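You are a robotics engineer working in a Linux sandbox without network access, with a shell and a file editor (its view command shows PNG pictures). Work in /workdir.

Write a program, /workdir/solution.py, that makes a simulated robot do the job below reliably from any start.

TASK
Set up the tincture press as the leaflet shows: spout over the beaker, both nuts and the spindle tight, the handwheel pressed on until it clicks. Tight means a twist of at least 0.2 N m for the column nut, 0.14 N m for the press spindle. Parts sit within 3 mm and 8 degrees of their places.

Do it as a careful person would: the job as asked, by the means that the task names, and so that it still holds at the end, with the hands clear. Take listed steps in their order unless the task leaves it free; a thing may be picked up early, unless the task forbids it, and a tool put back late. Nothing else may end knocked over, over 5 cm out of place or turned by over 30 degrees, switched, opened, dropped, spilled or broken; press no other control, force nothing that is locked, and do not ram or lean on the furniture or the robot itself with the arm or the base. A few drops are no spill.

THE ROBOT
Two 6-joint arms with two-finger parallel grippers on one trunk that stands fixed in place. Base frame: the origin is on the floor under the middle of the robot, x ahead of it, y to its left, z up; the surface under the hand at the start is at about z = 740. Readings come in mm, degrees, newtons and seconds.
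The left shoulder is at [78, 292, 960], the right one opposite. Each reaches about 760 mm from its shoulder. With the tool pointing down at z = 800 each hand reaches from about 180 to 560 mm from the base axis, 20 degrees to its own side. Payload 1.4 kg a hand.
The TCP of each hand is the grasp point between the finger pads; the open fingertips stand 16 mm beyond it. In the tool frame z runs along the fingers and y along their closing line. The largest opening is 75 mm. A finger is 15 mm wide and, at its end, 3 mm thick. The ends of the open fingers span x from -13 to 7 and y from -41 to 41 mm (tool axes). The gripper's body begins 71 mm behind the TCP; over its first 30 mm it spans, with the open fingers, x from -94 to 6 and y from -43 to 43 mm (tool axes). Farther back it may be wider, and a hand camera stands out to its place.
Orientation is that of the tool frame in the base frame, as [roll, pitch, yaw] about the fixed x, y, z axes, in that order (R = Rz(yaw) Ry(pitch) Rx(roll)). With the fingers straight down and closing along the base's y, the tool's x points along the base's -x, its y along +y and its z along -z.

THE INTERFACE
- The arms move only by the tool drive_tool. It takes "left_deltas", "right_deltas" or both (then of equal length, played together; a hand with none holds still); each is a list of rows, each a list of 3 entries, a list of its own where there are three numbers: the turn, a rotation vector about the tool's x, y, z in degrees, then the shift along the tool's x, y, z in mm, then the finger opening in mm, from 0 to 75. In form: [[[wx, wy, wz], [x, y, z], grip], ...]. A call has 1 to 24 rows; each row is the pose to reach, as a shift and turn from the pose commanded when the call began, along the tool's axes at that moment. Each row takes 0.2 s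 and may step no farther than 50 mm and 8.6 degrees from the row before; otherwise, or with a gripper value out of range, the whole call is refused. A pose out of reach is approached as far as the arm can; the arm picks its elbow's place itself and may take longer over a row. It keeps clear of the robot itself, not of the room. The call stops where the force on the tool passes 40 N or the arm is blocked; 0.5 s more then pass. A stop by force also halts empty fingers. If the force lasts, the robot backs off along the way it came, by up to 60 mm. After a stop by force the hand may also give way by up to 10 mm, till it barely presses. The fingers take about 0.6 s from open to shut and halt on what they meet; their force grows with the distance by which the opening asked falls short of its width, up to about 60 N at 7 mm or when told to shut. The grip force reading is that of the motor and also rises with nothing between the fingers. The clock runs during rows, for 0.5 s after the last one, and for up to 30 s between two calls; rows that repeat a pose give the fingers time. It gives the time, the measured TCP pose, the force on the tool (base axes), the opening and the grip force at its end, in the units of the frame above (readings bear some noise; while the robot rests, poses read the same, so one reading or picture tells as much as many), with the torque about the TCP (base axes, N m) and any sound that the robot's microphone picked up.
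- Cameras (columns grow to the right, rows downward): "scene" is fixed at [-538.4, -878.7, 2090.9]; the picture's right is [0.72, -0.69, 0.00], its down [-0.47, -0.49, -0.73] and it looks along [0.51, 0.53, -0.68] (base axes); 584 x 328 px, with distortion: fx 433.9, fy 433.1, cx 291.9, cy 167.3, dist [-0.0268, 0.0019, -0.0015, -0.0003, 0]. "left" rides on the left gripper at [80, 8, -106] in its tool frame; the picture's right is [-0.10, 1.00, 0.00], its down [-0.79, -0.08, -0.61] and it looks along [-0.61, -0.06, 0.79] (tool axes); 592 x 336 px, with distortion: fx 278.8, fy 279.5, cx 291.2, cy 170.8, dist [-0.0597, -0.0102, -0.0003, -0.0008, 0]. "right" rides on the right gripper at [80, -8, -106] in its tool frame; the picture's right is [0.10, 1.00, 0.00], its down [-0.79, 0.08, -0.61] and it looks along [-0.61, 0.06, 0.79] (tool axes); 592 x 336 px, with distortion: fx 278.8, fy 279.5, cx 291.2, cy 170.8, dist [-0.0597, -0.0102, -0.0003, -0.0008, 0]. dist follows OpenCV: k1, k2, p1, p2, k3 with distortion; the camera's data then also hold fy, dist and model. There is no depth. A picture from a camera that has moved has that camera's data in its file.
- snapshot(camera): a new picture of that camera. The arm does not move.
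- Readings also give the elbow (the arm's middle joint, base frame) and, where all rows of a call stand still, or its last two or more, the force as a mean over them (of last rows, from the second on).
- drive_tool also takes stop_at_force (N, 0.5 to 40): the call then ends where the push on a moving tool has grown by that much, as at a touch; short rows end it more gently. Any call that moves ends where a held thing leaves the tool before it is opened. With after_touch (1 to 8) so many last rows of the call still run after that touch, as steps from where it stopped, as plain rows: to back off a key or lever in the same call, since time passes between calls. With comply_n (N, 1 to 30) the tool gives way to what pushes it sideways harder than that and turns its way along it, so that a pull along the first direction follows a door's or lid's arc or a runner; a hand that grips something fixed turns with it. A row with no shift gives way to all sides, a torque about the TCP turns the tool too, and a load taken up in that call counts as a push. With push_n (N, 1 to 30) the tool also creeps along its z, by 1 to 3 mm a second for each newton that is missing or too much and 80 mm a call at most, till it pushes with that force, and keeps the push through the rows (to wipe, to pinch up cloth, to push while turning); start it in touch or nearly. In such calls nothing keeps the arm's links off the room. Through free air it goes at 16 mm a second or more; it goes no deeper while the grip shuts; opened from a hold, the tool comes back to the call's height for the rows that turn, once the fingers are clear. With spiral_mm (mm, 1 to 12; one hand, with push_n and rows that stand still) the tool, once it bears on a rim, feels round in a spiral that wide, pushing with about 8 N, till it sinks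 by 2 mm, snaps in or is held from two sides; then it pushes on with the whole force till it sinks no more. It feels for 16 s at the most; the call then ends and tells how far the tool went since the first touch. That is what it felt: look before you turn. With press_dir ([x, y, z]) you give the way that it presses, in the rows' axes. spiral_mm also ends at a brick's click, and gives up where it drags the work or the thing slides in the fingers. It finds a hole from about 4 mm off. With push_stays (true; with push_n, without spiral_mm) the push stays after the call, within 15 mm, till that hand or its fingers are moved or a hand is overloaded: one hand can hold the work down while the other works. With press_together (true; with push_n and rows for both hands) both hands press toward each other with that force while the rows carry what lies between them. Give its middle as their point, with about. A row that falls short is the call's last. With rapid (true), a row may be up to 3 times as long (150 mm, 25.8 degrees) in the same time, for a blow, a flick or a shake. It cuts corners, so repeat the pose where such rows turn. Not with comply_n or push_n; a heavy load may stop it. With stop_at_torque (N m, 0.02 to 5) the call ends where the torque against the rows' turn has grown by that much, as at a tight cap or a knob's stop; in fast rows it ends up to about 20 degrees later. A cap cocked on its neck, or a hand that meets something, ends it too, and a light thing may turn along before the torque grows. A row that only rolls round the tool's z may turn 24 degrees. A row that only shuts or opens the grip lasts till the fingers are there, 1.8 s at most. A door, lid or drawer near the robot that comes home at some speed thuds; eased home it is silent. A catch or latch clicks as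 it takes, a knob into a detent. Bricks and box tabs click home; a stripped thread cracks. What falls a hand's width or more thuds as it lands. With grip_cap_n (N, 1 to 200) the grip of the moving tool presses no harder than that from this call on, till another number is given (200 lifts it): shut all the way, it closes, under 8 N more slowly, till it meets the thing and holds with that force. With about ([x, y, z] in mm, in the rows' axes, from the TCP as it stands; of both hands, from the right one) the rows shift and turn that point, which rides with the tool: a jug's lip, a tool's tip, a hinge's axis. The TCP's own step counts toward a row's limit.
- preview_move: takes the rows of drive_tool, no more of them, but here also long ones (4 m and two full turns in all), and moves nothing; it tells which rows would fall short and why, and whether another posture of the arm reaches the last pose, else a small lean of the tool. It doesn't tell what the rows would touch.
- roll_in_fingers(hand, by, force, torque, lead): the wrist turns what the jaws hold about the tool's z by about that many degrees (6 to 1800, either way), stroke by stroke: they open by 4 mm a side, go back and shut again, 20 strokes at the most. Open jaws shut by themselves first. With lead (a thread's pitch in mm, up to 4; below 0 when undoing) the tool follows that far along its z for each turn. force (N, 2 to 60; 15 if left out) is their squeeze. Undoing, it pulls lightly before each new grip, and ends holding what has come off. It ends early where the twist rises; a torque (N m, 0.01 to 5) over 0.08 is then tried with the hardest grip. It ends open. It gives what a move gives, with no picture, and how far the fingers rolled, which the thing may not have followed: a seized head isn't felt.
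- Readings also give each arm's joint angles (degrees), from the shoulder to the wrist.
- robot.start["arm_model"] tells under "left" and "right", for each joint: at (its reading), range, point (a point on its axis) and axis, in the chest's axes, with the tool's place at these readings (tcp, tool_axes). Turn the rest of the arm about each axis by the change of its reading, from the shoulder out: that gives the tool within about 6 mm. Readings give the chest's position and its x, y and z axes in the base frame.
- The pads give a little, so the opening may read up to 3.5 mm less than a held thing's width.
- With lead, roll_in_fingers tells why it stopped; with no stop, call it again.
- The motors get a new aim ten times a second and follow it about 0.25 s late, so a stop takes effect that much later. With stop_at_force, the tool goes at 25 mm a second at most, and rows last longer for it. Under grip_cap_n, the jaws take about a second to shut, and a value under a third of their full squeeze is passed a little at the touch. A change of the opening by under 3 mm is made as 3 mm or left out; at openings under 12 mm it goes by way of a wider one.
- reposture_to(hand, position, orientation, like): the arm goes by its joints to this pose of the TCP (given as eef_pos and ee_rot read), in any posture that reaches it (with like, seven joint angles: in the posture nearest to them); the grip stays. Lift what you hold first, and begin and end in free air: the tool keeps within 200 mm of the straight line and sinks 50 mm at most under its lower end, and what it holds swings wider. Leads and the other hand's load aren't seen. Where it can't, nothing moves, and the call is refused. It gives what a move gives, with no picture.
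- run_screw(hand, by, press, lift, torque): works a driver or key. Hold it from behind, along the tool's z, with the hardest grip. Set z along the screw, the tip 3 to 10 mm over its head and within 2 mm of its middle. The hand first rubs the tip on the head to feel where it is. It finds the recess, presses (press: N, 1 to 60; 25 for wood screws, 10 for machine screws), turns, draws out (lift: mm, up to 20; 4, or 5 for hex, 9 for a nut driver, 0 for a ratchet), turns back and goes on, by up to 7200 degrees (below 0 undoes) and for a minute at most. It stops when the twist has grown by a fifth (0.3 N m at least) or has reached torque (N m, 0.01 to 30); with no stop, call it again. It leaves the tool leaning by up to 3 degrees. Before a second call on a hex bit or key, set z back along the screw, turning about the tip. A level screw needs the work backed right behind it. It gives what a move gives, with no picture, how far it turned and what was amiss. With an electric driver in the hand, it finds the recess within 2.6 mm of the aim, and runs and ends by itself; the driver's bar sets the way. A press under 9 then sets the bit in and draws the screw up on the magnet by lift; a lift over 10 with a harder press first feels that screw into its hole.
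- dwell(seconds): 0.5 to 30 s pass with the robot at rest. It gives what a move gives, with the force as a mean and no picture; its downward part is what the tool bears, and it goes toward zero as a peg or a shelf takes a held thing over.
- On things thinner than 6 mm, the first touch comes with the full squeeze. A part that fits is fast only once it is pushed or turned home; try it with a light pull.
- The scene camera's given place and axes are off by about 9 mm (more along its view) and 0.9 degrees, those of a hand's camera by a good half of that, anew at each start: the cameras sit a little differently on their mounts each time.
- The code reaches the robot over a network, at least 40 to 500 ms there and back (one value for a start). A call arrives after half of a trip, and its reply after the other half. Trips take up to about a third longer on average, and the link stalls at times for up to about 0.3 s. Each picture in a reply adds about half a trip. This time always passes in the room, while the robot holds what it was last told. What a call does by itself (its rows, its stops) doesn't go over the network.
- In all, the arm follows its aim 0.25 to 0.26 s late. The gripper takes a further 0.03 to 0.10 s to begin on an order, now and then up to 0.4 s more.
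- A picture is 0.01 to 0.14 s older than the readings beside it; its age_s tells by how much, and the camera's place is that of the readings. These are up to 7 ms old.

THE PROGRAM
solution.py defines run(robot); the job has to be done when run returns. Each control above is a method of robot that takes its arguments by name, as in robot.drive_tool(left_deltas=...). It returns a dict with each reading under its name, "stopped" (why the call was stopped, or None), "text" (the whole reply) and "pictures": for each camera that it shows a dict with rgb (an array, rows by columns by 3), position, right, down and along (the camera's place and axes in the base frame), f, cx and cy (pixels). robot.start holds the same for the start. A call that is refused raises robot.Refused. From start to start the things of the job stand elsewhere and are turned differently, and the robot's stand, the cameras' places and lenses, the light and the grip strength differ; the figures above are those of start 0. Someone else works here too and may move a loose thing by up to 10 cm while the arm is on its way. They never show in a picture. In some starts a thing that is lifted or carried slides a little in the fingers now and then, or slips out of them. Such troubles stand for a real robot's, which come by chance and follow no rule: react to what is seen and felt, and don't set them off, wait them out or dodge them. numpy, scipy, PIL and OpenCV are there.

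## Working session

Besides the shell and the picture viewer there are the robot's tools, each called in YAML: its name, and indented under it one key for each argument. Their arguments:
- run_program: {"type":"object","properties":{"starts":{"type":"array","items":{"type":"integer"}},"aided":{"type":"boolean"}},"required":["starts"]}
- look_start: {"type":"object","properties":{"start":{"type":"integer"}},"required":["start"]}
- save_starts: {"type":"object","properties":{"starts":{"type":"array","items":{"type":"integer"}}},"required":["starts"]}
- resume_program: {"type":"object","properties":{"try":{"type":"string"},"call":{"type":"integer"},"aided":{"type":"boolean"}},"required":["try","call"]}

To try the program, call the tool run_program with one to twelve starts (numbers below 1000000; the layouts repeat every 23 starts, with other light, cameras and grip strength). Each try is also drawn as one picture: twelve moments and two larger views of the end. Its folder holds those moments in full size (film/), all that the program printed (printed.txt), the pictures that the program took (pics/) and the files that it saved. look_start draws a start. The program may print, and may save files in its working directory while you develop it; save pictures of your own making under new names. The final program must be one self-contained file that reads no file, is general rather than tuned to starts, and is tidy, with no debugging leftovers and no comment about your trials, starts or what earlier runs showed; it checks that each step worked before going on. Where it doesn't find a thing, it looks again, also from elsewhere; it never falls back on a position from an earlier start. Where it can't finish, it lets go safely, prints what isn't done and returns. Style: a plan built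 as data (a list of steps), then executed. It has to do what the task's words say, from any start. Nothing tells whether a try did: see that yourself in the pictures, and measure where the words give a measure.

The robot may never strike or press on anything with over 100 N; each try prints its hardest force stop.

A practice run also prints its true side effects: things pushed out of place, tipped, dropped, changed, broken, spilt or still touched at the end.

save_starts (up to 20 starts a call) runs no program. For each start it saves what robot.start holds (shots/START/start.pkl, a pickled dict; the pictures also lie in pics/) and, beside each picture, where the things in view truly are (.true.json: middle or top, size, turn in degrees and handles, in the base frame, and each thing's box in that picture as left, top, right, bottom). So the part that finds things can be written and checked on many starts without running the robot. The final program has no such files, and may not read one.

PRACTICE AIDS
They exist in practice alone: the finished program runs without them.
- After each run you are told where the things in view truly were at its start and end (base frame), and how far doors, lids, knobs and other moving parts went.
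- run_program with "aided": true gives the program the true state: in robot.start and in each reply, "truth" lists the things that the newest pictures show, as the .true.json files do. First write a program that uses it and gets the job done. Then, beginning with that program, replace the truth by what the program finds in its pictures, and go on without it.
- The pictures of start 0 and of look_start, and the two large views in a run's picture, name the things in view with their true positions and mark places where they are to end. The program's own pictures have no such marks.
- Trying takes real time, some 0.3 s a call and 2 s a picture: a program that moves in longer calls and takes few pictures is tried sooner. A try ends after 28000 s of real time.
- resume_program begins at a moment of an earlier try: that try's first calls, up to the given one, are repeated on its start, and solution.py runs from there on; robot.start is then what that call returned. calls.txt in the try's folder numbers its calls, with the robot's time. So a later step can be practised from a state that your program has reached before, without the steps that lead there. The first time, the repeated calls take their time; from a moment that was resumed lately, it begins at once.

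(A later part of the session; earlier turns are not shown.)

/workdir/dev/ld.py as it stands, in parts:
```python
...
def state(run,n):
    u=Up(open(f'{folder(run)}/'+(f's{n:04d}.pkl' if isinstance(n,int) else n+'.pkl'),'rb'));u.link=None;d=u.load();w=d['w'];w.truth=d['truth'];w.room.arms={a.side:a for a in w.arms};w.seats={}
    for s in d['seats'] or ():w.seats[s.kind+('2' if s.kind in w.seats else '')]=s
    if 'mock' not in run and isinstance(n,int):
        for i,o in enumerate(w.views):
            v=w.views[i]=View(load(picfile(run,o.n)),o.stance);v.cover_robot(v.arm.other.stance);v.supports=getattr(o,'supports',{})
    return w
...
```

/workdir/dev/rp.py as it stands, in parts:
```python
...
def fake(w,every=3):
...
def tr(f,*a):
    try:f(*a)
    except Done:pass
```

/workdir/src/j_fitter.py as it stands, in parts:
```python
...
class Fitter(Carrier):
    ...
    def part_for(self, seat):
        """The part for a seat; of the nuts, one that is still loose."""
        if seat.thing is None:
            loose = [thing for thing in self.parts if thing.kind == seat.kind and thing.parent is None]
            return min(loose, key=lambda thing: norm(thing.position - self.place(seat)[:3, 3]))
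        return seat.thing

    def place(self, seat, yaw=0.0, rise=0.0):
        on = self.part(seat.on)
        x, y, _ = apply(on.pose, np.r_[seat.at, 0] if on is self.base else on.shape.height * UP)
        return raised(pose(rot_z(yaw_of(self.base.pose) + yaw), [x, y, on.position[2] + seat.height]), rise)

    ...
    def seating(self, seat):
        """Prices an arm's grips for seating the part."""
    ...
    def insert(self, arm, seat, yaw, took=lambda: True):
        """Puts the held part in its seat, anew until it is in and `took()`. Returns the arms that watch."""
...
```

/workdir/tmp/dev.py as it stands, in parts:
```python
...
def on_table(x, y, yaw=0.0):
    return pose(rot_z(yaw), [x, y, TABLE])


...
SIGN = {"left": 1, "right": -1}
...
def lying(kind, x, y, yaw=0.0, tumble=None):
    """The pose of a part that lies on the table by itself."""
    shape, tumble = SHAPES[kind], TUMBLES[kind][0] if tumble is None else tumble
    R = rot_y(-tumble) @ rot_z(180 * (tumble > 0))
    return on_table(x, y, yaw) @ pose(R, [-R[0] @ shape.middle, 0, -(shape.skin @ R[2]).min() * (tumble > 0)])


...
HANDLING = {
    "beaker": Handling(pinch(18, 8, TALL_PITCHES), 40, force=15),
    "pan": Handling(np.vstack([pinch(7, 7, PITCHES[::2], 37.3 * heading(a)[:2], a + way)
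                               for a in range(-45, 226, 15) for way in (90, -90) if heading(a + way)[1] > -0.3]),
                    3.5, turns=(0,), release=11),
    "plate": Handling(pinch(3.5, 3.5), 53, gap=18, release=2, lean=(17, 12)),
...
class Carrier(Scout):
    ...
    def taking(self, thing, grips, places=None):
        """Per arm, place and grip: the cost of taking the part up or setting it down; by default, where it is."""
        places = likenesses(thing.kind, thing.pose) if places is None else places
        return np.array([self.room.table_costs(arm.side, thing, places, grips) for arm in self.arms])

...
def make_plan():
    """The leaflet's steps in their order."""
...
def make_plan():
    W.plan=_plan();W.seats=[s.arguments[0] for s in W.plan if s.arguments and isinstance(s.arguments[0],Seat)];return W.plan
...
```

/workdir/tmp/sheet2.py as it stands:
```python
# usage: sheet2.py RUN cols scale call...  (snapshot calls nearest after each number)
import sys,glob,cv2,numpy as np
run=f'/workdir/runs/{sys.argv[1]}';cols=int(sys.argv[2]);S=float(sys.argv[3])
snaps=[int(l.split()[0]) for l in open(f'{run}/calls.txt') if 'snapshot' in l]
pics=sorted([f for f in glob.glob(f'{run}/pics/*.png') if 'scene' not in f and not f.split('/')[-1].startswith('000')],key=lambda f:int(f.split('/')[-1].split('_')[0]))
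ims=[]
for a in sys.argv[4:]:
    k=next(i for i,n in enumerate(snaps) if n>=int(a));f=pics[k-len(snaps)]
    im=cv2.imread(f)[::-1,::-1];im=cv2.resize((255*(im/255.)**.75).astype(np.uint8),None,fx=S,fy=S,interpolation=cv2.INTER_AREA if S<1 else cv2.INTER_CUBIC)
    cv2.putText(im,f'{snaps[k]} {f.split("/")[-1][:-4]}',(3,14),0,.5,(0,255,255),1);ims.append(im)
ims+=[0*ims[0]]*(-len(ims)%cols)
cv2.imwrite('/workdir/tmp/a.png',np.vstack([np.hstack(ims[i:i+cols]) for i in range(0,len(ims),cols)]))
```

run_program:
  starts: [82,83,84,85,86,87,88,89,90,91,92,98]
  aided: false

```text
start 82: the program ran to its end; ended at 2544 s after 1063 calls; force stops 0; side effects: none; picture: runs/034_start82/film.png
truly, at the start (base frame, mm): press base middle [411.0, -191.0, 842.0], turned 167.0 degrees; small beaker middle [244.0, -167.0, 760.0], turned -49.0 degrees; drip pan middle [279.0, 30.0, 751.0], turned 14.0 degrees; drain plate middle [361.0, 210.0, 745.0], turned 10.0 degrees; press basket middle [475.0, 147.0, 775.0], turned 142.0 degrees; herb bundle middle [579.0, 172.0, 764.0], turned 86.0 degrees; press piston middle [632.0, 88.0, 755.0], turned -73.0 degrees; pressure block middle [573.0, -78.0, 752.0], turned 72.0 degrees; crossbar middle [471.0, -354.0, 751.0], turned 178.0 degrees; column nut middle [581.0, -210.0, 747.0], turned 166.0 degrees; column nut middle [248.0, -410.0, 747.0], turned 1.0 degrees; press spindle middle [313.0, -334.0, 751.0], turned -22.0 degrees; handwheel middle [316.0, -566.0, 749.0], turned -92.0 degrees; screw rest middle [438.0, -550.0, 757.0], turned -90.0 degrees
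truly, at the end (base frame, mm): press base middle [349.0, -74.0, 842.0], turned 173.0 degrees; small beaker middle [354.0, -28.0, 780.0], turned 46.0 degrees; drip pan middle [349.0, -84.0, 813.0], turned 172.0 degrees; press basket middle [348.0, -95.0, 840.0], turned 144.0 degrees; press piston middle [348.0, -96.0, 878.0], turned -139.0 degrees; pressure block middle [348.0, -96.0, 895.0], turned 47.0 degrees; crossbar middle [347.0, -96.0, 929.0], turned 173.0 degrees; column nut middle [418.0, -104.0, 943.0], turned -156.0 degrees; column nut middle [275.0, -88.0, 943.0], turned 152.0 degrees; press spindle middle [347.0, -96.0, 946.0], turned -109.0 degrees; handwheel middle [347.0, -96.0, 985.0], turned 8.0 degrees; screw rest middle [438.0, -550.0, 757.0], turned -90.0 degrees
Done: find the parts
Done: draw the base near
Setback: the beaker would not go in
Setback: the beaker would not go in
Done: stand the beaker in the brass ring
Done: set the drip pan in the steel ring, its spout over the beaker
Done: lay the drain plate on the pan's pin
Done: stand the basket round the plate
Done: put the herb bundle in the basket
Done: put the piston in the basket
Done: set the pressure block on the piston
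Done: draw the base nearer
Done: lay the crossbar on the columns
Done: tighten the first column nut
Done: tighten the second column nut
Done: screw the spindle in tight
Done: press the handwheel on until it clicks
Done: take the hands clear
The press is set up.

start 83: the program ran to its end; ended at 2593 s after 1056 calls; force stops 0; side effects: none; picture: runs/034_start83/film.png
truly, at the start (base frame, mm): press base middle [527.0, 39.0, 842.0], turned -124.0 degrees; small beaker middle [410.0, -248.0, 760.0], turned 136.0 degrees; drip pan middle [390.0, 437.0, 751.0], turned -169.0 degrees; drain plate middle [350.0, -41.0, 745.0], turned 23.0 degrees; press basket middle [664.0, 403.0, 775.0], turned 160.0 degrees; herb bundle middle [348.0, 214.0, 764.0], turned -136.0 degrees; press piston middle [573.0, 385.0, 755.0], turned 29.0 degrees; pressure block middle [520.0, 256.0, 752.0], turned 11.0 degrees; crossbar middle [452.0, -144.0, 751.0], turned -12.0 degrees; column nut middle [320.0, -143.0, 747.0], turned 141.0 degrees; column nut middle [573.0, -117.0, 747.0], turned -86.0 degrees; press spindle middle [408.0, -427.0, 751.0], turned -26.0 degrees; handwheel middle [325.0, -301.0, 749.0], turned 60.0 degrees; screw rest middle [488.0, -300.0, 757.0], turned -90.0 degrees
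truly, at the end (base frame, mm): press base middle [398.0, -120.0, 842.0], turned -102.0 degrees; small beaker middle [353.0, -110.0, 780.0], turned 122.0 degrees; drip pan middle [408.0, -122.0, 813.0], turned -103.0 degrees; press basket middle [419.0, -124.0, 840.0], turned 139.0 degrees; press piston middle [419.0, -125.0, 878.0], turned -14.0 degrees; pressure block middle [419.0, -125.0, 895.0], turned -67.0 degrees; crossbar middle [419.0, -124.0, 929.0], turned 78.0 degrees; column nut middle [435.0, -54.0, 943.0], turned 164.0 degrees; column nut middle [405.0, -195.0, 943.0], turned -105.0 degrees; press spindle middle [419.0, -124.0, 946.0], turned -123.0 degrees; handwheel middle [420.0, -124.0, 985.0], turned 31.0 degrees; screw rest middle [488.0, -300.0, 757.0], turned -90.0 degrees; cleaning cloth middle [483.0, -692.0, 921.0], its own corners [[413.0, -614.0, 913.0], [409.0, -624.0, 919.0], [394.0, -632.0, 922.0], [418.0, -613.0, 929.0]], 27% lying open
Done: find the parts
Done: draw the base near
Done: stand the beaker in the brass ring
Done: set the drip pan in the steel ring, its spout over the beaker
Done: lay the drain plate on the pan's pin
Done: stand the basket round the plate
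Done: put the herb bundle in the basket
Done: put the piston in the basket
Done: set the pressure block on the piston
Done: draw the base nearer
Done: lay the crossbar on the columns
Done: tighten the first column nut
Done: tighten the second column nut
Setback: stopped in row 5 (right hand): the arm was blocked; the commanded pose is now the measured one
Done: screw the spindle in tight
Done: press the handwheel on until it clicks
Done: take the hands clear
The press is set up.

start 84: the program ran to its end; ended at 1075 s after 508 calls; force stops 0; side effects: none; picture: runs/034_start84/film.png
truly, at the start (base frame, mm): press base middle [556.0, -10.0, 842.0], turned -90.0 degrees; small beaker middle [377.0, -379.0, 760.0], turned -68.0 degrees; drip pan middle [590.0, 187.0, 751.0], turned 122.0 degrees; drain plate middle [724.0, 310.0, 745.0], turned -144.0 degrees; press basket middle [395.0, 404.0, 775.0], turned 44.0 degrees; herb bundle middle [355.0, 204.0, 764.0], turned -119.0 degrees; press piston middle [541.0, 472.0, 755.0], turned -179.0 degrees; pressure block middle [419.0, 28.0, 752.0], turned 104.0 degrees; crossbar middle [686.0, -5.0, 751.0], turned 89.0 degrees; column nut middle [458.0, -322.0, 747.0], turned -58.0 degrees; column nut middle [376.0, -92.0, 747.0], turned -155.0 degrees; press spindle middle [544.0, -227.0, 751.0], turned -30.0 degrees; handwheel middle [401.0, -195.0, 749.0], turned 12.0 degrees
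truly, at the end (base frame, mm): press base middle [432.0, 156.0, 842.0], turned -77.0 degrees; small beaker middle [386.0, 145.0, 780.0], turned -19.0 degrees; drip pan middle [441.0, 158.0, 813.0], turned -77.0 degrees; press basket middle [452.0, 160.0, 840.0], turned -64.0 degrees; press piston middle [451.0, 160.0, 878.0], turned 95.0 degrees; pressure block middle [450.0, 160.0, 899.0], turned 70.0 degrees; crossbar middle [453.0, 162.0, 929.0], turned -77.0 degrees; column nut middle [458.0, -322.0, 747.0], turned -58.0 degrees; column nut middle [363.0, -16.0, 747.0], turned 173.0 degrees; press spindle middle [544.0, -227.0, 751.0], turned -30.0 degrees; handwheel middle [401.0, -195.0, 749.0], turned 12.0 degrees; screw rest middle [538.0, -350.0, 757.0], turned -90.0 degrees
Done: find the parts
Setback: stopped in row 6 (left hand): the held thing left the tool; the commanded pose is now the measured one
Done: draw the base near
Done: stand the beaker in the brass ring
Done: set the drip pan in the steel ring, its spout over the beaker
Done: lay the drain plate on the pan's pin
Done: stand the basket round the plate
Done: put the herb bundle in the basket
Done: put the piston in the basket
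Done: set the pressure block on the piston
Done: draw the base nearer
Done: lay the crossbar on the columns
Setback: the arms cannot get there
Setback: the arms cannot get there
Setback: the arms cannot get there
Setback: the arms cannot get there
Setback: the arms cannot get there
Setback: the arms cannot get there
Setback: the arms cannot get there
Not done: tighten the first column nut; tighten the second column nut; screw the spindle in tight; press the handwheel on until it clicks

start 85: the program ran to its end; ended at 2301 s after 1020 calls; force stops 0; side effects: none; picture: runs/034_start85/film.png
truly, at the start (base frame, mm): press base middle [553.0, 56.0, 842.0], turned -23.0 degrees; small beaker middle [635.0, -333.0, 760.0], turned 47.0 degrees; drip pan middle [704.0, 460.0, 751.0], turned 169.0 degrees; drain plate middle [397.0, 332.0, 745.0], turned 7.0 degrees; press basket middle [577.0, 309.0, 775.0], turned 77.0 degrees; herb bundle middle [606.0, 424.0, 764.0], turned 51.0 degrees; press piston middle [421.0, 473.0, 755.0], turned 140.0 degrees; pressure block middle [375.0, 29.0, 752.0], turned -136.0 degrees; crossbar middle [565.0, -112.0, 751.0], turned -171.0 degrees; column nut middle [508.0, -230.0, 747.0], turned 140.0 degrees; column nut middle [437.0, -99.0, 747.0], turned 67.0 degrees; press spindle middle [401.0, -255.0, 751.0], turned -27.0 degrees; handwheel middle [367.0, -106.0, 749.0], turned -3.0 degrees; screw rest middle [538.0, -300.0, 757.0], turned -90.0 degrees; cleaning cloth middle [533.0, -692.0, 921.0], its own corners [[463.0, -614.0, 913.0], [459.0, -624.0, 919.0], [444.0, -632.0, 922.0], [468.0, -613.0, 929.0]], 27% lying open
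truly, at the end (base frame, mm): press base middle [472.0, 80.0, 842.0], turned 11.0 degrees; small beaker middle [481.0, 35.0, 780.0], turned 148.0 degrees; drip pan middle [470.0, 90.0, 813.0], turned 11.0 degrees; press basket middle [467.0, 102.0, 840.0], turned 71.0 degrees; press piston middle [467.0, 101.0, 878.0], turned 108.0 degrees; pressure block middle [467.0, 101.0, 895.0], turned -112.0 degrees; crossbar middle [467.0, 102.0, 929.0], turned -169.0 degrees; column nut middle [397.0, 88.0, 943.0], turned 45.0 degrees; column nut middle [539.0, 116.0, 943.0], turned 63.0 degrees; press spindle middle [467.0, 102.0, 946.0], turned -150.0 degrees; handwheel middle [467.0, 102.0, 985.0], turned 23.0 degrees; screw rest middle [538.0, -300.0, 757.0], turned -90.0 degrees; cleaning cloth middle [533.0, -692.0, 921.0], its own corners [[463.0, -614.0, 913.0], [459.0, -624.0, 919.0], [444.0, -632.0, 922.0], [468.0, -613.0, 929.0]], 27% lying open
Done: find the parts
Done: draw the base near
Done: stand the beaker in the brass ring
Setback: the jaws missed the pan
Done: set the drip pan in the steel ring, its spout over the beaker
Done: lay the drain plate on the pan's pin
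Done: stand the basket round the plate
Done: put the herb bundle in the basket
Done: put the piston in the basket
Done: set the pressure block on the piston
Done: draw the base nearer
Done: lay the crossbar on the columns
Done: tighten the first column nut
Done: tighten the second column nut
Done: screw the spindle in tight
Done: press the handwheel on until it clicks
Done: take the hands clear
The press is set up.

start 86: the program ran to its end; ended at 2249 s after 1084 calls; force stops 0; side effects: none; picture: runs/034_start86/film.png
truly, at the start (base frame, mm): press base middle [601.0, 33.0, 842.0], turned -84.0 degrees; small beaker middle [439.0, -299.0, 760.0], turned 7.0 degrees; drip pan middle [657.0, 314.0, 751.0], turned 86.0 degrees; drain plate middle [387.0, -55.0, 745.0], turned -34.0 degrees; press basket middle [550.0, 402.0, 775.0], turned 166.0 degrees; herb bundle middle [418.0, 235.0, 764.0], turned 155.0 degrees; press piston middle [382.0, 334.0, 755.0], turned 11.0 degrees; pressure block middle [482.0, 312.0, 752.0], turned 116.0 degrees; crossbar middle [565.0, -146.0, 751.0], turned -15.0 degrees; column nut middle [673.0, -318.0, 747.0], turned 100.0 degrees; column nut middle [341.0, -253.0, 747.0], turned -154.0 degrees; press spindle middle [454.0, -228.0, 751.0], turned -171.0 degrees; handwheel middle [362.0, -185.0, 749.0], turned 101.0 degrees; cleaning cloth middle [533.0, -692.0, 921.0], its own corners [[463.0, -614.0, 913.0], [459.0, -624.0, 919.0], [444.0, -632.0, 922.0], [468.0, -613.0, 929.0]], 27% lying open; screw rest middle [538.0, -300.0, 757.0], turned -90.0 degrees
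truly, at the end (base frame, mm): press base middle [467.0, 179.0, 842.0], turned 15.0 degrees; small beaker middle [479.0, 135.0, 780.0], turned -176.0 degrees; drip pan middle [465.0, 189.0, 813.0], turned 18.0 degrees; press basket middle [461.0, 200.0, 840.0], turned -169.0 degrees; press piston middle [461.0, 200.0, 878.0], turned 30.0 degrees; pressure block middle [461.0, 200.0, 895.0], turned 132.0 degrees; crossbar middle [461.0, 201.0, 929.0], turned 15.0 degrees; column nut middle [392.0, 181.0, 943.0], turned 64.0 degrees; column nut middle [531.0, 219.0, 943.0], turned -57.0 degrees; press spindle middle [461.0, 200.0, 946.0], turned -134.0 degrees; handwheel middle [461.0, 201.0, 985.0], turned 145.0 degrees; screw rest middle [538.0, -300.0, 757.0], turned -90.0 degrees; cleaning cloth middle [533.0, -692.0, 921.0], its own corners [[463.0, -614.0, 913.0], [459.0, -624.0, 919.0], [444.0, -632.0, 922.0], [468.0, -613.0, 929.0]], 27% lying open
Done: find the parts
Done: draw the base near
Done: stand the beaker in the brass ring
Done: set the drip pan in the steel ring, its spout over the beaker
Done: lay the drain plate on the pan's pin
Done: stand the basket round the plate
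Done: put the herb bundle in the basket
Done: put the piston in the basket
Done: set the pressure block on the piston
Done: draw the base nearer
Done: lay the crossbar on the columns
Done: tighten the first column nut
Done: tighten the second column nut
Done: screw the spindle in tight
Done: press the handwheel on until it clicks
Done: take the hands clear
The press is set up.

start 87: the program ran to its end; ended at 2409 s after 1057 calls; force stops 0; side effects: none; picture: runs/034_start87/film.png
truly, at the start (base frame, mm): press base middle [470.0, -56.0, 842.0], turned -90.0 degrees; small beaker middle [692.0, -378.0, 760.0], turned 67.0 degrees; drip pan middle [342.0, 190.0, 751.0], turned 174.0 degrees; drain plate middle [753.0, 312.0, 745.0], turned 130.0 degrees; press basket middle [566.0, 238.0, 775.0], turned -114.0 degrees; herb bundle middle [534.0, 107.0, 764.0], turned 106.0 degrees; press piston middle [340.0, 353.0, 755.0], turned 84.0 degrees; pressure block middle [465.0, 242.0, 752.0], turned -19.0 degrees; crossbar middle [562.0, -325.0, 751.0], turned -83.0 degrees; column nut middle [661.0, -15.0, 747.0], turned 84.0 degrees; column nut middle [339.0, -40.0, 747.0], turned -86.0 degrees; press spindle middle [714.0, -291.0, 751.0], turned -34.0 degrees; handwheel middle [437.0, -496.0, 749.0], turned 91.0 degrees; screw rest middle [488.0, -400.0, 757.0], turned -90.0 degrees; cleaning cloth middle [483.0, -792.0, 921.0], its own corners [[413.0, -714.0, 913.0], [409.0, -724.0, 919.0], [394.0, -732.0, 922.0], [418.0, -713.0, 929.0]], 27% lying open
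truly, at the end (base frame, mm): press base middle [414.0, -78.0, 842.0], turned -81.0 degrees; small beaker middle [369.0, -84.0, 780.0], turned 94.0 degrees; drip pan middle [424.0, -76.0, 813.0], turned -81.0 degrees; press basket middle [435.0, -74.0, 840.0], turned 159.0 degrees; press piston middle [436.0, -74.0, 878.0], turned -40.0 degrees; pressure block middle [435.0, -74.0, 895.0], turned -94.0 degrees; crossbar middle [436.0, -74.0, 929.0], turned 98.0 degrees; column nut middle [425.0, -3.0, 943.0], turned 114.0 degrees; column nut middle [447.0, -145.0, 943.0], turned -53.0 degrees; press spindle middle [436.0, -74.0, 946.0], turned 95.0 degrees; handwheel middle [436.0, -74.0, 985.0], turned 135.0 degrees; screw rest middle [488.0, -400.0, 757.0], turned -90.0 degrees
Done: find the parts
Done: draw the base near
Done: stand the beaker in the brass ring
Done: set the drip pan in the steel ring, its spout over the beaker
Done: lay the drain plate on the pan's pin
Done: stand the basket round the plate
Done: put the herb bundle in the basket
Done: put the piston in the basket
Done: set the pressure block on the piston
Done: draw the base nearer
Done: lay the crossbar on the columns
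Done: tighten the first column nut
Done: tighten the second column nut
Done: screw the spindle in tight
Done: press the handwheel on until it clicks
Done: take the hands clear
The press is set up.

start 88: the program ran to its end; ended at 2847 s after 1100 calls; force stops 0; side effects: none; picture: runs/034_start88/film.png
truly, at the start (base frame, mm): press base middle [614.0, -143.0, 842.0], turned 174.0 degrees; small beaker middle [460.0, 40.0, 760.0], turned 75.0 degrees; drip pan middle [619.0, 73.0, 751.0], turned 135.0 degrees; drain plate middle [381.0, 115.0, 745.0], turned 18.0 degrees; press basket middle [731.0, 201.0, 775.0], turned -155.0 degrees; herb bundle middle [620.0, 257.0, 764.0], turned -139.0 degrees; press piston middle [500.0, 236.0, 755.0], turned -51.0 degrees; pressure block middle [467.0, 105.0, 752.0], turned 90.0 degrees; crossbar middle [704.0, -357.0, 751.0], turned -51.0 degrees; column nut middle [429.0, -289.0, 747.0], turned 147.0 degrees; column nut middle [431.0, -100.0, 747.0], turned -95.0 degrees; press spindle middle [442.0, -214.0, 751.0], turned 6.0 degrees; handwheel middle [496.0, -365.0, 749.0], turned -11.0 degrees; screw rest middle [588.0, -450.0, 757.0], turned -90.0 degrees
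truly, at the end (base frame, mm): press base middle [492.0, -116.0, 842.0], turned 180.0 degrees; small beaker middle [491.0, -70.0, 780.0], turned -61.0 degrees; drip pan middle [492.0, -126.0, 813.0], turned 179.0 degrees; press basket middle [491.0, -138.0, 840.0], turned 106.0 degrees; press piston middle [491.0, -138.0, 878.0], turned -133.0 degrees; pressure block middle [491.0, -138.0, 895.0], turned 26.0 degrees; crossbar middle [492.0, -137.0, 929.0], turned 0.0 degrees; column nut middle [420.0, -138.0, 943.0], turned 179.0 degrees; column nut middle [564.0, -138.0, 943.0], turned -84.0 degrees; press spindle middle [492.0, -138.0, 946.0], turned -52.0 degrees; handwheel middle [492.0, -137.0, 985.0], turned 18.0 degrees; screw rest middle [588.0, -450.0, 757.0], turned -90.0 degrees
Done: find the parts
Done: draw the base near
Done: stand the beaker in the brass ring
Done: set the drip pan in the steel ring, its spout over the beaker
Done: lay the drain plate on the pan's pin
Setback: stopped in row 6 (left hand): the held thing left the tool; the commanded pose is now the measured one
Done: stand the basket round the plate
Done: put the herb bundle in the basket
Done: put the piston in the basket
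Done: set the pressure block on the piston
Done: draw the base nearer
Done: lay the crossbar on the columns
Done: tighten the first column nut
Done: tighten the second column nut
Setback: stopped in row 6 (right hand): the held thing left the tool; the commanded pose is now the measured one
Done: screw the spindle in tight
Done: press the handwheel on until it clicks
Done: take the hands clear
The press is set up.

start 89: the program ran to its end; ended at 2150 s after 956 calls; force stops 0; side effects: none; picture: runs/034_start89/film.png
truly, at the start (base frame, mm): press base middle [506.0, 140.0, 842.0], turned -90.0 degrees; small beaker middle [319.0, 192.0, 760.0], turned 154.0 degrees; drip pan middle [561.0, 331.0, 751.0], turned -163.0 degrees; drain plate middle [389.0, 136.0, 745.0], turned 0.0 degrees; press basket middle [549.0, 453.0, 775.0], turned 14.0 degrees; herb bundle middle [553.0, 554.0, 764.0], turned 128.0 degrees; press piston middle [371.0, 265.0, 755.0], turned -6.0 degrees; pressure block middle [305.0, 53.0, 752.0], turned -76.0 degrees; crossbar middle [731.0, -165.0, 751.0], turned 4.0 degrees; column nut middle [622.0, -5.0, 747.0], turned -114.0 degrees; column nut middle [388.0, 34.0, 747.0], turned -114.0 degrees; press spindle middle [624.0, 97.0, 751.0], turned 134.0 degrees; handwheel middle [380.0, -186.0, 749.0], turned 68.0 degrees; cleaning cloth middle [483.0, -592.0, 921.0], its own corners [[413.0, -514.0, 913.0], [409.0, -524.0, 919.0], [394.0, -532.0, 922.0], [418.0, -513.0, 929.0]], 27% lying open; screw rest middle [488.0, -200.0, 757.0], turned -90.0 degrees; sponge middle [448.0, -790.0, 926.0]
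truly, at the end (base frame, mm): press base middle [423.0, 187.0, 842.0], turned -130.0 degrees; small beaker middle [388.0, 216.0, 780.0], turned 172.0 degrees; drip pan middle [430.0, 179.0, 813.0], turned -130.0 degrees; press basket middle [440.0, 170.0, 840.0], turned -44.0 degrees; press piston middle [440.0, 170.0, 878.0], turned -25.0 degrees; pressure block middle [439.0, 171.0, 897.0], turned -56.0 degrees; crossbar middle [439.0, 172.0, 929.0], turned 50.0 degrees; column nut middle [486.0, 227.0, 943.0], turned -50.0 degrees; column nut middle [393.0, 117.0, 943.0], turned -121.0 degrees; press spindle middle [624.0, 97.0, 751.0], turned 134.0 degrees; handwheel middle [380.0, -186.0, 749.0], turned 68.0 degrees; cleaning cloth middle [483.0, -592.0, 921.0], its own corners [[413.0, -514.0, 913.0], [409.0, -524.0, 919.0], [394.0, -532.0, 922.0], [418.0, -513.0, 929.0]], 27% lying open; screw rest middle [488.0, -200.0, 757.0], turned -90.0 degrees
Done: find the parts
Done: draw the base near
Done: stand the beaker in the brass ring
Setback: stopped in row 6 (left hand): the held thing left the tool; the commanded pose is now the measured one
Done: set the drip pan in the steel ring, its spout over the beaker
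Done: lay the drain plate on the pan's pin
Done: stand the basket round the plate
Done: put the herb bundle in the basket
Done: put the piston in the basket
Done: set the pressure block on the piston
Done: draw the base nearer
Setback: the bar would not go in
Done: lay the crossbar on the columns
Done: tighten the first column nut
Done: tighten the second column nut
Setback: no free path
Setback: no free path
Setback: no free path
Setback: no free path
Setback: no free path
Setback: no free path
Setback: no free path
Not done: screw the spindle in tight; press the handwheel on until it clicks

start 90: the program ran to its end; ended at 2124 s after 1001 calls; force stops 0; side effects: none; picture: runs/034_start90/film.png
truly, at the start (base frame, mm): press base middle [569.0, 10.0, 842.0], turned -5.0 degrees; small beaker middle [644.0, -133.0, 760.0], turned -131.0 degrees; drip pan middle [588.0, 197.0, 751.0], turned 36.0 degrees; drain plate middle [439.0, 476.0, 745.0], turned -140.0 degrees; press basket middle [528.0, 359.0, 775.0], turned -113.0 degrees; herb bundle middle [668.0, 312.0, 764.0], turned 97.0 degrees; press piston middle [464.0, 193.0, 755.0], turned 1.0 degrees; pressure block middle [482.0, 264.0, 752.0], turned -83.0 degrees; crossbar middle [478.0, -182.0, 751.0], turned 62.0 degrees; column nut middle [385.0, -109.0, 747.0], turned 3.0 degrees; column nut middle [624.0, -372.0, 747.0], turned 93.0 degrees; press spindle middle [614.0, -264.0, 751.0], turned -51.0 degrees; handwheel middle [436.0, -469.0, 749.0], turned 97.0 degrees; screw rest middle [538.0, -350.0, 757.0], turned -90.0 degrees; cleaning cloth middle [533.0, -742.0, 921.0], its own corners [[463.0, -664.0, 913.0], [459.0, -674.0, 919.0], [444.0, -682.0, 922.0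], [468.0, -663.0, 929.0]], 27% lying open
truly, at the end (base frame, mm): press base middle [448.0, -97.0, 842.0], turned 90.0 degrees; small beaker middle [494.0, -97.0, 780.0], turned 26.0 degrees; drip pan middle [437.0, -97.0, 813.0], turned 89.0 degrees; press basket middle [425.0, -97.0, 840.0], turned -14.0 degrees; press piston middle [425.0, -96.0, 878.0], turned 91.0 degrees; pressure block middle [425.0, -97.0, 895.0], turned -11.0 degrees; crossbar middle [426.0, -97.0, 929.0], turned 90.0 degrees; column nut middle [426.0, -25.0, 943.0], turned -2.0 degrees; column nut middle [425.0, -169.0, 943.0], turned 127.0 degrees; press spindle middle [426.0, -97.0, 946.0], turned -115.0 degrees; handwheel middle [426.0, -97.0, 985.0], turned 149.0 degrees; screw rest middle [538.0, -350.0, 757.0], turned -90.0 degrees
Done: find the parts
Done: draw the base near
Done: stand the beaker in the brass ring
Done: set the drip pan in the steel ring, its spout over the beaker
Done: lay the drain plate on the pan's pin
Done: stand the basket round the plate
Done: put the herb bundle in the basket
Done: put the piston in the basket
Done: set the pressure block on the piston
Done: draw the base nearer
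Done: lay the crossbar on the columns
Done: tighten the first column nut
Done: tighten the second column nut
Done: screw the spindle in tight
Done: press the handwheel on until it clicks
Done: take the hands clear
The press is set up.

start 91: the program ran to its end; ended at 2490 s after 1057 calls; force stops 0; side effects: none; picture: runs/034_start91/film.png
truly, at the start (base frame, mm): press base middle [574.0, 8.0, 842.0], turned -178.0 degrees; small beaker middle [364.0, -207.0, 760.0], turned 126.0 degrees; drip pan middle [627.0, 229.0, 751.0], turned 96.0 degrees; drain plate middle [318.0, 54.0, 745.0], turned 140.0 degrees; press basket middle [377.0, 511.0, 775.0], turned -162.0 degrees; herb bundle middle [438.0, 359.0, 764.0], turned -169.0 degrees; press piston middle [572.0, 370.0, 755.0], turned -56.0 degrees; pressure block middle [365.0, 188.0, 752.0], turned 43.0 degrees; crossbar middle [705.0, -308.0, 751.0], turned -18.0 degrees; column nut middle [439.0, 132.0, 747.0], turned 65.0 degrees; column nut middle [332.0, -35.0, 747.0], turned 104.0 degrees; press spindle middle [426.0, -39.0, 751.0], turned 112.0 degrees; handwheel middle [422.0, -296.0, 749.0], turned -22.0 degrees; screw rest middle [538.0, -300.0, 757.0], turned -90.0 degrees
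truly, at the end (base frame, mm): press base middle [433.0, -50.0, 842.0], turned 131.0 degrees; small beaker middle [467.0, -19.0, 780.0], turned 61.0 degrees; drip pan middle [426.0, -56.0, 813.0], turned 130.0 degrees; press basket middle [416.0, -65.0, 840.0], turned 132.0 degrees; press piston middle [416.0, -65.0, 878.0], turned -136.0 degrees; pressure block middle [415.0, -65.0, 895.0], turned -19.0 degrees; crossbar middle [416.0, -65.0, 929.0], turned -49.0 degrees; column nut middle [464.0, -118.0, 943.0], turned 63.0 degrees; column nut middle [369.0, -10.0, 943.0], turned 146.0 degrees; press spindle middle [416.0, -65.0, 946.0], turned -91.0 degrees; handwheel middle [416.0, -65.0, 985.0], turned 11.0 degrees; screw rest middle [538.0, -300.0, 757.0], turned -90.0 degrees; cleaning cloth middle [533.0, -692.0, 921.0], its own corners [[463.0, -614.0, 913.0], [459.0, -624.0, 919.0], [444.0, -632.0, 922.0], [468.0, -613.0, 929.0]], 27% lying open
Done: find the parts
Done: draw the base near
Done: stand the beaker in the brass ring
Done: set the drip pan in the steel ring, its spout over the beaker
Done: lay the drain plate on the pan's pin
Done: stand the basket round the plate
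Done: put the herb bundle in the basket
Done: put the piston in the basket
Done: set the pressure block on the piston
Done: draw the base nearer
Done: lay the crossbar on the columns
Done: tighten the first column nut
Done: tighten the second column nut
Done: screw the spindle in tight
Done: press the handwheel on until it clicks
Done: take the hands clear
The press is set up.

start 92: the program ran to its end; ended at 2028 s after 1007 calls; force stops 0; side effects: none; picture: runs/034_start92/film.png
truly, at the start (base frame, mm): press base middle [457.0, 246.0, 842.0], turned 73.0 degrees; small beaker middle [417.0, -218.0, 760.0], turned -19.0 degrees; drip pan middle [329.0, 490.0, 751.0], turned 174.0 degrees; drain plate middle [221.0, 49.0, 745.0], turned 31.0 degrees; press basket middle [230.0, 414.0, 775.0], turned 6.0 degrees; herb bundle middle [205.0, 248.0, 764.0], turned 132.0 degrees; press piston middle [289.0, 238.0, 755.0], turned 96.0 degrees; pressure block middle [449.0, 415.0, 752.0], turned 32.0 degrees; crossbar middle [377.0, -53.0, 751.0], turned 107.0 degrees; column nut middle [459.0, -140.0, 747.0], turned -107.0 degrees; column nut middle [492.0, -78.0, 747.0], turned 166.0 degrees; press spindle middle [499.0, -317.0, 751.0], turned -51.0 degrees; handwheel middle [542.0, -163.0, 749.0], turned -32.0 degrees; screw rest middle [388.0, -300.0, 757.0], turned -90.0 degrees; cleaning cloth middle [383.0, -692.0, 921.0], its own corners [[313.0, -614.0, 913.0], [309.0, -624.0, 919.0], [294.0, -632.0, 922.0], [318.0, -613.0, 929.0]], 27% lying open; watering can middle [628.0, -700.0, 1061.0], turned 0.0 degrees
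truly, at the end (base frame, mm): press base middle [379.0, 197.0, 842.0], turned 58.0 degrees; small beaker middle [417.0, 173.0, 780.0], turned 25.0 degrees; drip pan middle [371.0, 202.0, 813.0], turned 56.0 degrees; press basket middle [361.0, 209.0, 840.0], turned 18.0 degrees; press piston middle [361.0, 209.0, 878.0], turned -8.0 degrees; pressure block middle [361.0, 209.0, 894.0], turned -52.0 degrees; crossbar middle [361.0, 209.0, 929.0], turned -123.0 degrees; column nut middle [322.0, 148.0, 943.0], turned -68.0 degrees; column nut middle [400.0, 270.0, 943.0], turned -137.0 degrees; handwheel middle [361.0, 209.0, 985.0], turned -7.0 degrees; screw rest middle [388.0, -300.0, 757.0], turned -90.0 degrees; cleaning cloth middle [383.0, -692.0, 921.0], its own corners [[313.0, -614.0, 913.0], [309.0, -624.0, 919.0], [294.0, -632.0, 922.0], [318.0, -613.0, 929.0]], 27% lying open
Done: find the parts
Done: draw the base near
Done: stand the beaker in the brass ring
Done: set the drip pan in the steel ring, its spout over the beaker
Done: lay the drain plate on the pan's pin
Done: stand the basket round the plate
Done: put the herb bundle in the basket
Done: put the piston in the basket
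Done: set the pressure block on the piston
Done: draw the base nearer
Done: lay the crossbar on the columns
Done: tighten the first column nut
Done: tighten the second column nut
Done: screw the spindle in tight
Done: press the handwheel on until it clicks
Done: take the hands clear
The press is set up.

start 98: the program ran to its end; ended at 840 s after 461 calls; force stops 0; side effects: none; picture: runs/034_start98/film.png
truly, at the start (base frame, mm): press base middle [456.0, -224.0, 842.0], turned -92.0 degrees; small beaker middle [319.0, -277.0, 760.0], turned 102.0 degrees; drip pan middle [288.0, -17.0, 751.0], turned -2.0 degrees; drain plate middle [390.0, -24.0, 745.0], turned 71.0 degrees; press basket middle [311.0, -125.0, 775.0], turned -125.0 degrees; herb bundle middle [431.0, 301.0, 764.0], turned -116.0 degrees; press piston middle [484.0, 94.0, 755.0], turned 105.0 degrees; pressure block middle [230.0, -182.0, 752.0], turned 180.0 degrees; crossbar middle [643.0, -544.0, 751.0], turned 157.0 degrees; column nut middle [589.0, -201.0, 747.0], turned -50.0 degrees; column nut middle [581.0, -285.0, 747.0], turned 37.0 degrees; press spindle middle [288.0, -357.0, 751.0], turned -139.0 degrees; handwheel middle [334.0, -458.0, 749.0], turned 54.0 degrees; screw rest middle [438.0, -550.0, 757.0], turned -90.0 degrees
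truly, at the end (base frame, mm): press base middle [361.0, -180.0, 842.0], turned -146.0 degrees; small beaker middle [334.0, -141.0, 780.0], turned -23.0 degrees; drip pan middle [366.0, -188.0, 813.0], turned -145.0 degrees; press basket middle [372.0, -199.0, 840.0], turned -161.0 degrees; press piston middle [371.0, -199.0, 878.0], turned 2.0 degrees; pressure block middle [370.0, -199.0, 899.0], turned -35.0 degrees; crossbar middle [377.0, -201.0, 950.0], turned -143.0 degrees; column nut middle [589.0, -201.0, 747.0], turned -50.0 degrees; column nut middle [581.0, -285.0, 747.0], turned 37.0 degrees; press spindle middle [288.0, -357.0, 751.0], turned -139.0 degrees; handwheel middle [334.0, -458.0, 749.0], turned 54.0 degrees; screw rest middle [438.0, -550.0, 757.0], turned -90.0 degrees
Done: find the parts
Done: draw the base near
Done: stand the beaker in the brass ring
Done: set the drip pan in the steel ring, its spout over the beaker
Done: lay the drain plate on the pan's pin
Done: stand the basket round the plate
Done: put the herb bundle in the basket
Done: put the piston in the basket
Done: set the pressure block on the piston
Done: draw the base nearer
Setback: the bar has turned too far in the fingers
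Setback: the arms cannot get there
Setback: the arms cannot get there
Setback: the arms cannot get there
Setback: the arms cannot get there
Setback: the arms cannot get there
Setback: the arms cannot get there
Setback: the arms cannot get there
Setback: the arms cannot get there
Setback: the arms cannot get there
Setback: the arms cannot get there
Setback: the arms cannot get there
Setback: the arms cannot get there
Setback: the arms cannot get there
Setback: the arms cannot get there
Setback: the arms cannot get there
Setback: the arms cannot get there
Setback: the arms cannot get there
Setback: the arms cannot get there
Setback: the arms cannot get there
Setback: the arms cannot get there
Setback: the arms cannot get there
Setback: the arms cannot get there
Setback: the arms cannot get there
Setback: the arms cannot get there
Setback: the arms cannot get there
Setback: the arms cannot get there
Setback: the arms cannot get there
Not done: lay the crossbar on the columns; tighten the first column nut; tighten the second column nut; screw the spindle in tight; press the handwheel on until it clicks
```

```bash
cd /workdir; for s in 84 89 98; do tail -22 runs/034_start$s/calls.txt | awk '{printf "%s%s ", $1, substr($4,1,1)}'; echo; done; grep -h "> stack.*block" runs/02[58]_start*/notes.txt | sed 's/.*rel//' | awk '{printf "%s; ", $0}' | sed 's/yaw[-0-9]* block s[0-9.]* e\[[^]]*\]//g;s/  */ /g'; echo; cat > tmp/t87.py <<'E'
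import sys;sys.path.insert(0,'/workdir/dev')
from rp import *
import traceback
def setup(step,base,loose,run='028_start57'):
    w=state(run,f'step{step:02d}')
    w.base.local=on_table(*base)
    seen=set()
    for kind,x,y,yaw in loose:
        t=next(t for t in w.parts if t.kind==kind and t not in seen and t.parent is None);seen.add(t);t.local=lying(kind,x,y,yaw)
    fake(w,99)
    return w
if __name__=='__main__':
    w=setup(11,(432,156,-77),[('nut',458,-322,0),('nut',363,-16,0),('spindle',544,-227,-30),('wheel',401,-195,0),('rest',538,-350,0)])
    seat=make_plan()[11].arguments[0];seat.thing=w.part_for(seat);print(seat.thing.middle,w.place(seat)[:3,3])
    g=HANDLING['nut'].grips
    print('direct',[w.seating(seat)(s,g).round(1) for s in SIGN]);print('taking',w.taking(seat.thing,g).min(1).round(1))
    for tumble in (90,180):
        seat.thing.local=lying('nut',363,-16,0,tumble);print(tumble,seat.thing.middle)
        try:tr(w.stand_up,seat.thing)
        except Setback as e:print('SETBACK',e)
E
python tmp/t87.py 2>&1 | cut -c1-220; python tmp/sheet2.py 034_start84 3 0.7 20 26 30 36 42 48
```

```text
487d 488d 489s 490s 491d 492d 493d 494d 495d 496d 497d 498d 499d 500d 501d 502d 503d 504d 505d 506d 507d 508d 
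935d 936d 937s 938d 939d 940s 941d 942d 943d 944d 945d 946d 947d 948d 949d 950d 951d 952d 953d 954d 955d 956d 
440d 441d 442d 443d 444d 445d 446d 447d 448d 449d 450d 451d 452d 453d 454d 455d 456d 457d 458d 459d 460d 461d 
[-0.3 -0. -0.7] tilt0.3 z159 t0/1; [-0.4 0.1 -0.4] tilt0.4 z158 t0/2; [-0.6 0.5 -1.5] tilt0.2 z157 t0/3; [ 0.9 -0.2 -1.7] tilt0.1 z157 t0/2; [ 0. 0.4 -2. ] tilt0.4 z157 t0/2; [-0.5 -0.4 -1.7] tilt0.5 z157 t0/2; [-0.3 1. -1.8] tilt0.2 z156 t0/2; [ 0.5 -0.6 -1.1] tilt0.1 z164 t0/2; [ 0.6 -0.3 -1.4] tilt0.2 z158 t0/2; [ 0.3 0.4 -2.2] tilt0.4 z156 t0/1; [ 0.8 0.4 -0.4] tilt0.4 z158 t0/2; [ 1.7 0.6 -1.3] tilt0.7 z157 t1/2; [-0.5 0.7 -2.2] tilt0.2 z157 t0/2; [-0.9 0.7 -0.5] tilt0.6 z158 t1/2; [ 0.7 -0.2 -0.9] tilt0.3 z158 t0/2; [ 0.4 0.7 -0.2] tilt0.3 z160 t0/2; [-0.6 0.8 -1.5] tilt0.2 z158 t0/2; [-0.1 -0.3 -0.8] tilt0.1 z158 t0/2; [-0.8 -0.1 -1.5] tilt0.4 z157 t0/1; [ 0.1 -0.1 -0.2] tilt0.2 z159 t0/2; [ 0. 0.5 -1.1] tilt0.3 z158 t0/2; 
[363. -16. 747.] [469.63  90.79 936.3 ]
direct [array([inf, inf, inf, inf, inf, inf, inf, 4. , 3.1, 2.8, 2.8, 2.8, 2.8, 2.9, 3.5, 3.7, 3.9]), array([ inf,  inf,  inf,  inf,  inf,  inf,  inf,  inf,  inf,  inf,  inf, 10. ,  8.3,  7.7,  7.5,  7.3,  7.4])]
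taking [[0.1 0.1 0.1 0.1 0.1 0.1 0.  0.  0.1 0.1 0.1 0.1 0.1 0.2 inf inf inf]
 [0.1 0.1 0.1 0.1 0.1 0.1 0.1 0.  0.  0.  0.  0.  0.  0.1 inf inf inf]]
90 [363.   -16.   753.22]
SETBACK the arms cannot get there
180 [363. -16. 747.]
SETBACK the arms cannot get there
```

View /workdir/runs/034_start84/film.png

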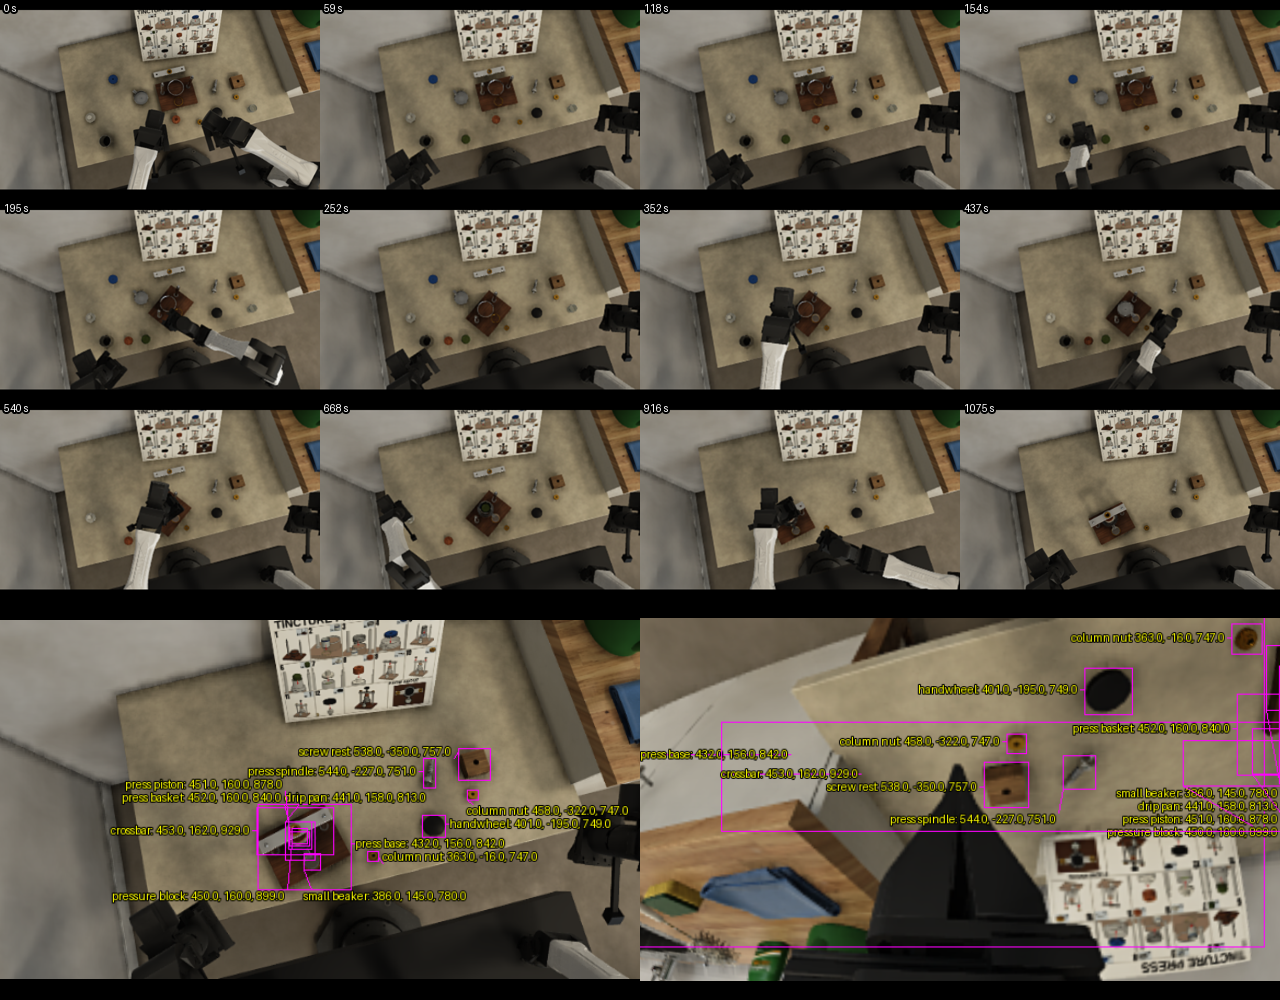

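```bash
cd /workdir; ls; wc -l src/*.py; cmp solution.py old/solution_034.py && echo same
```

```text
__pycache__
dev
mk.sh
old
pics
runs
shots
solution.py
src
start0
tmp
   197 src/a_geometry.py
   251 src/b_shapes.py
   256 src/c_vision.py
   230 src/d_belief.py
   252 src/e_arms.py
   325 src/f_planning.py
   198 src/g_finding.py
   183 src/h_scout.py
   379 src/i_carrier.py
   374 src/j_fitter.py
    77 src/k_plan.py
  2722 total
same
```

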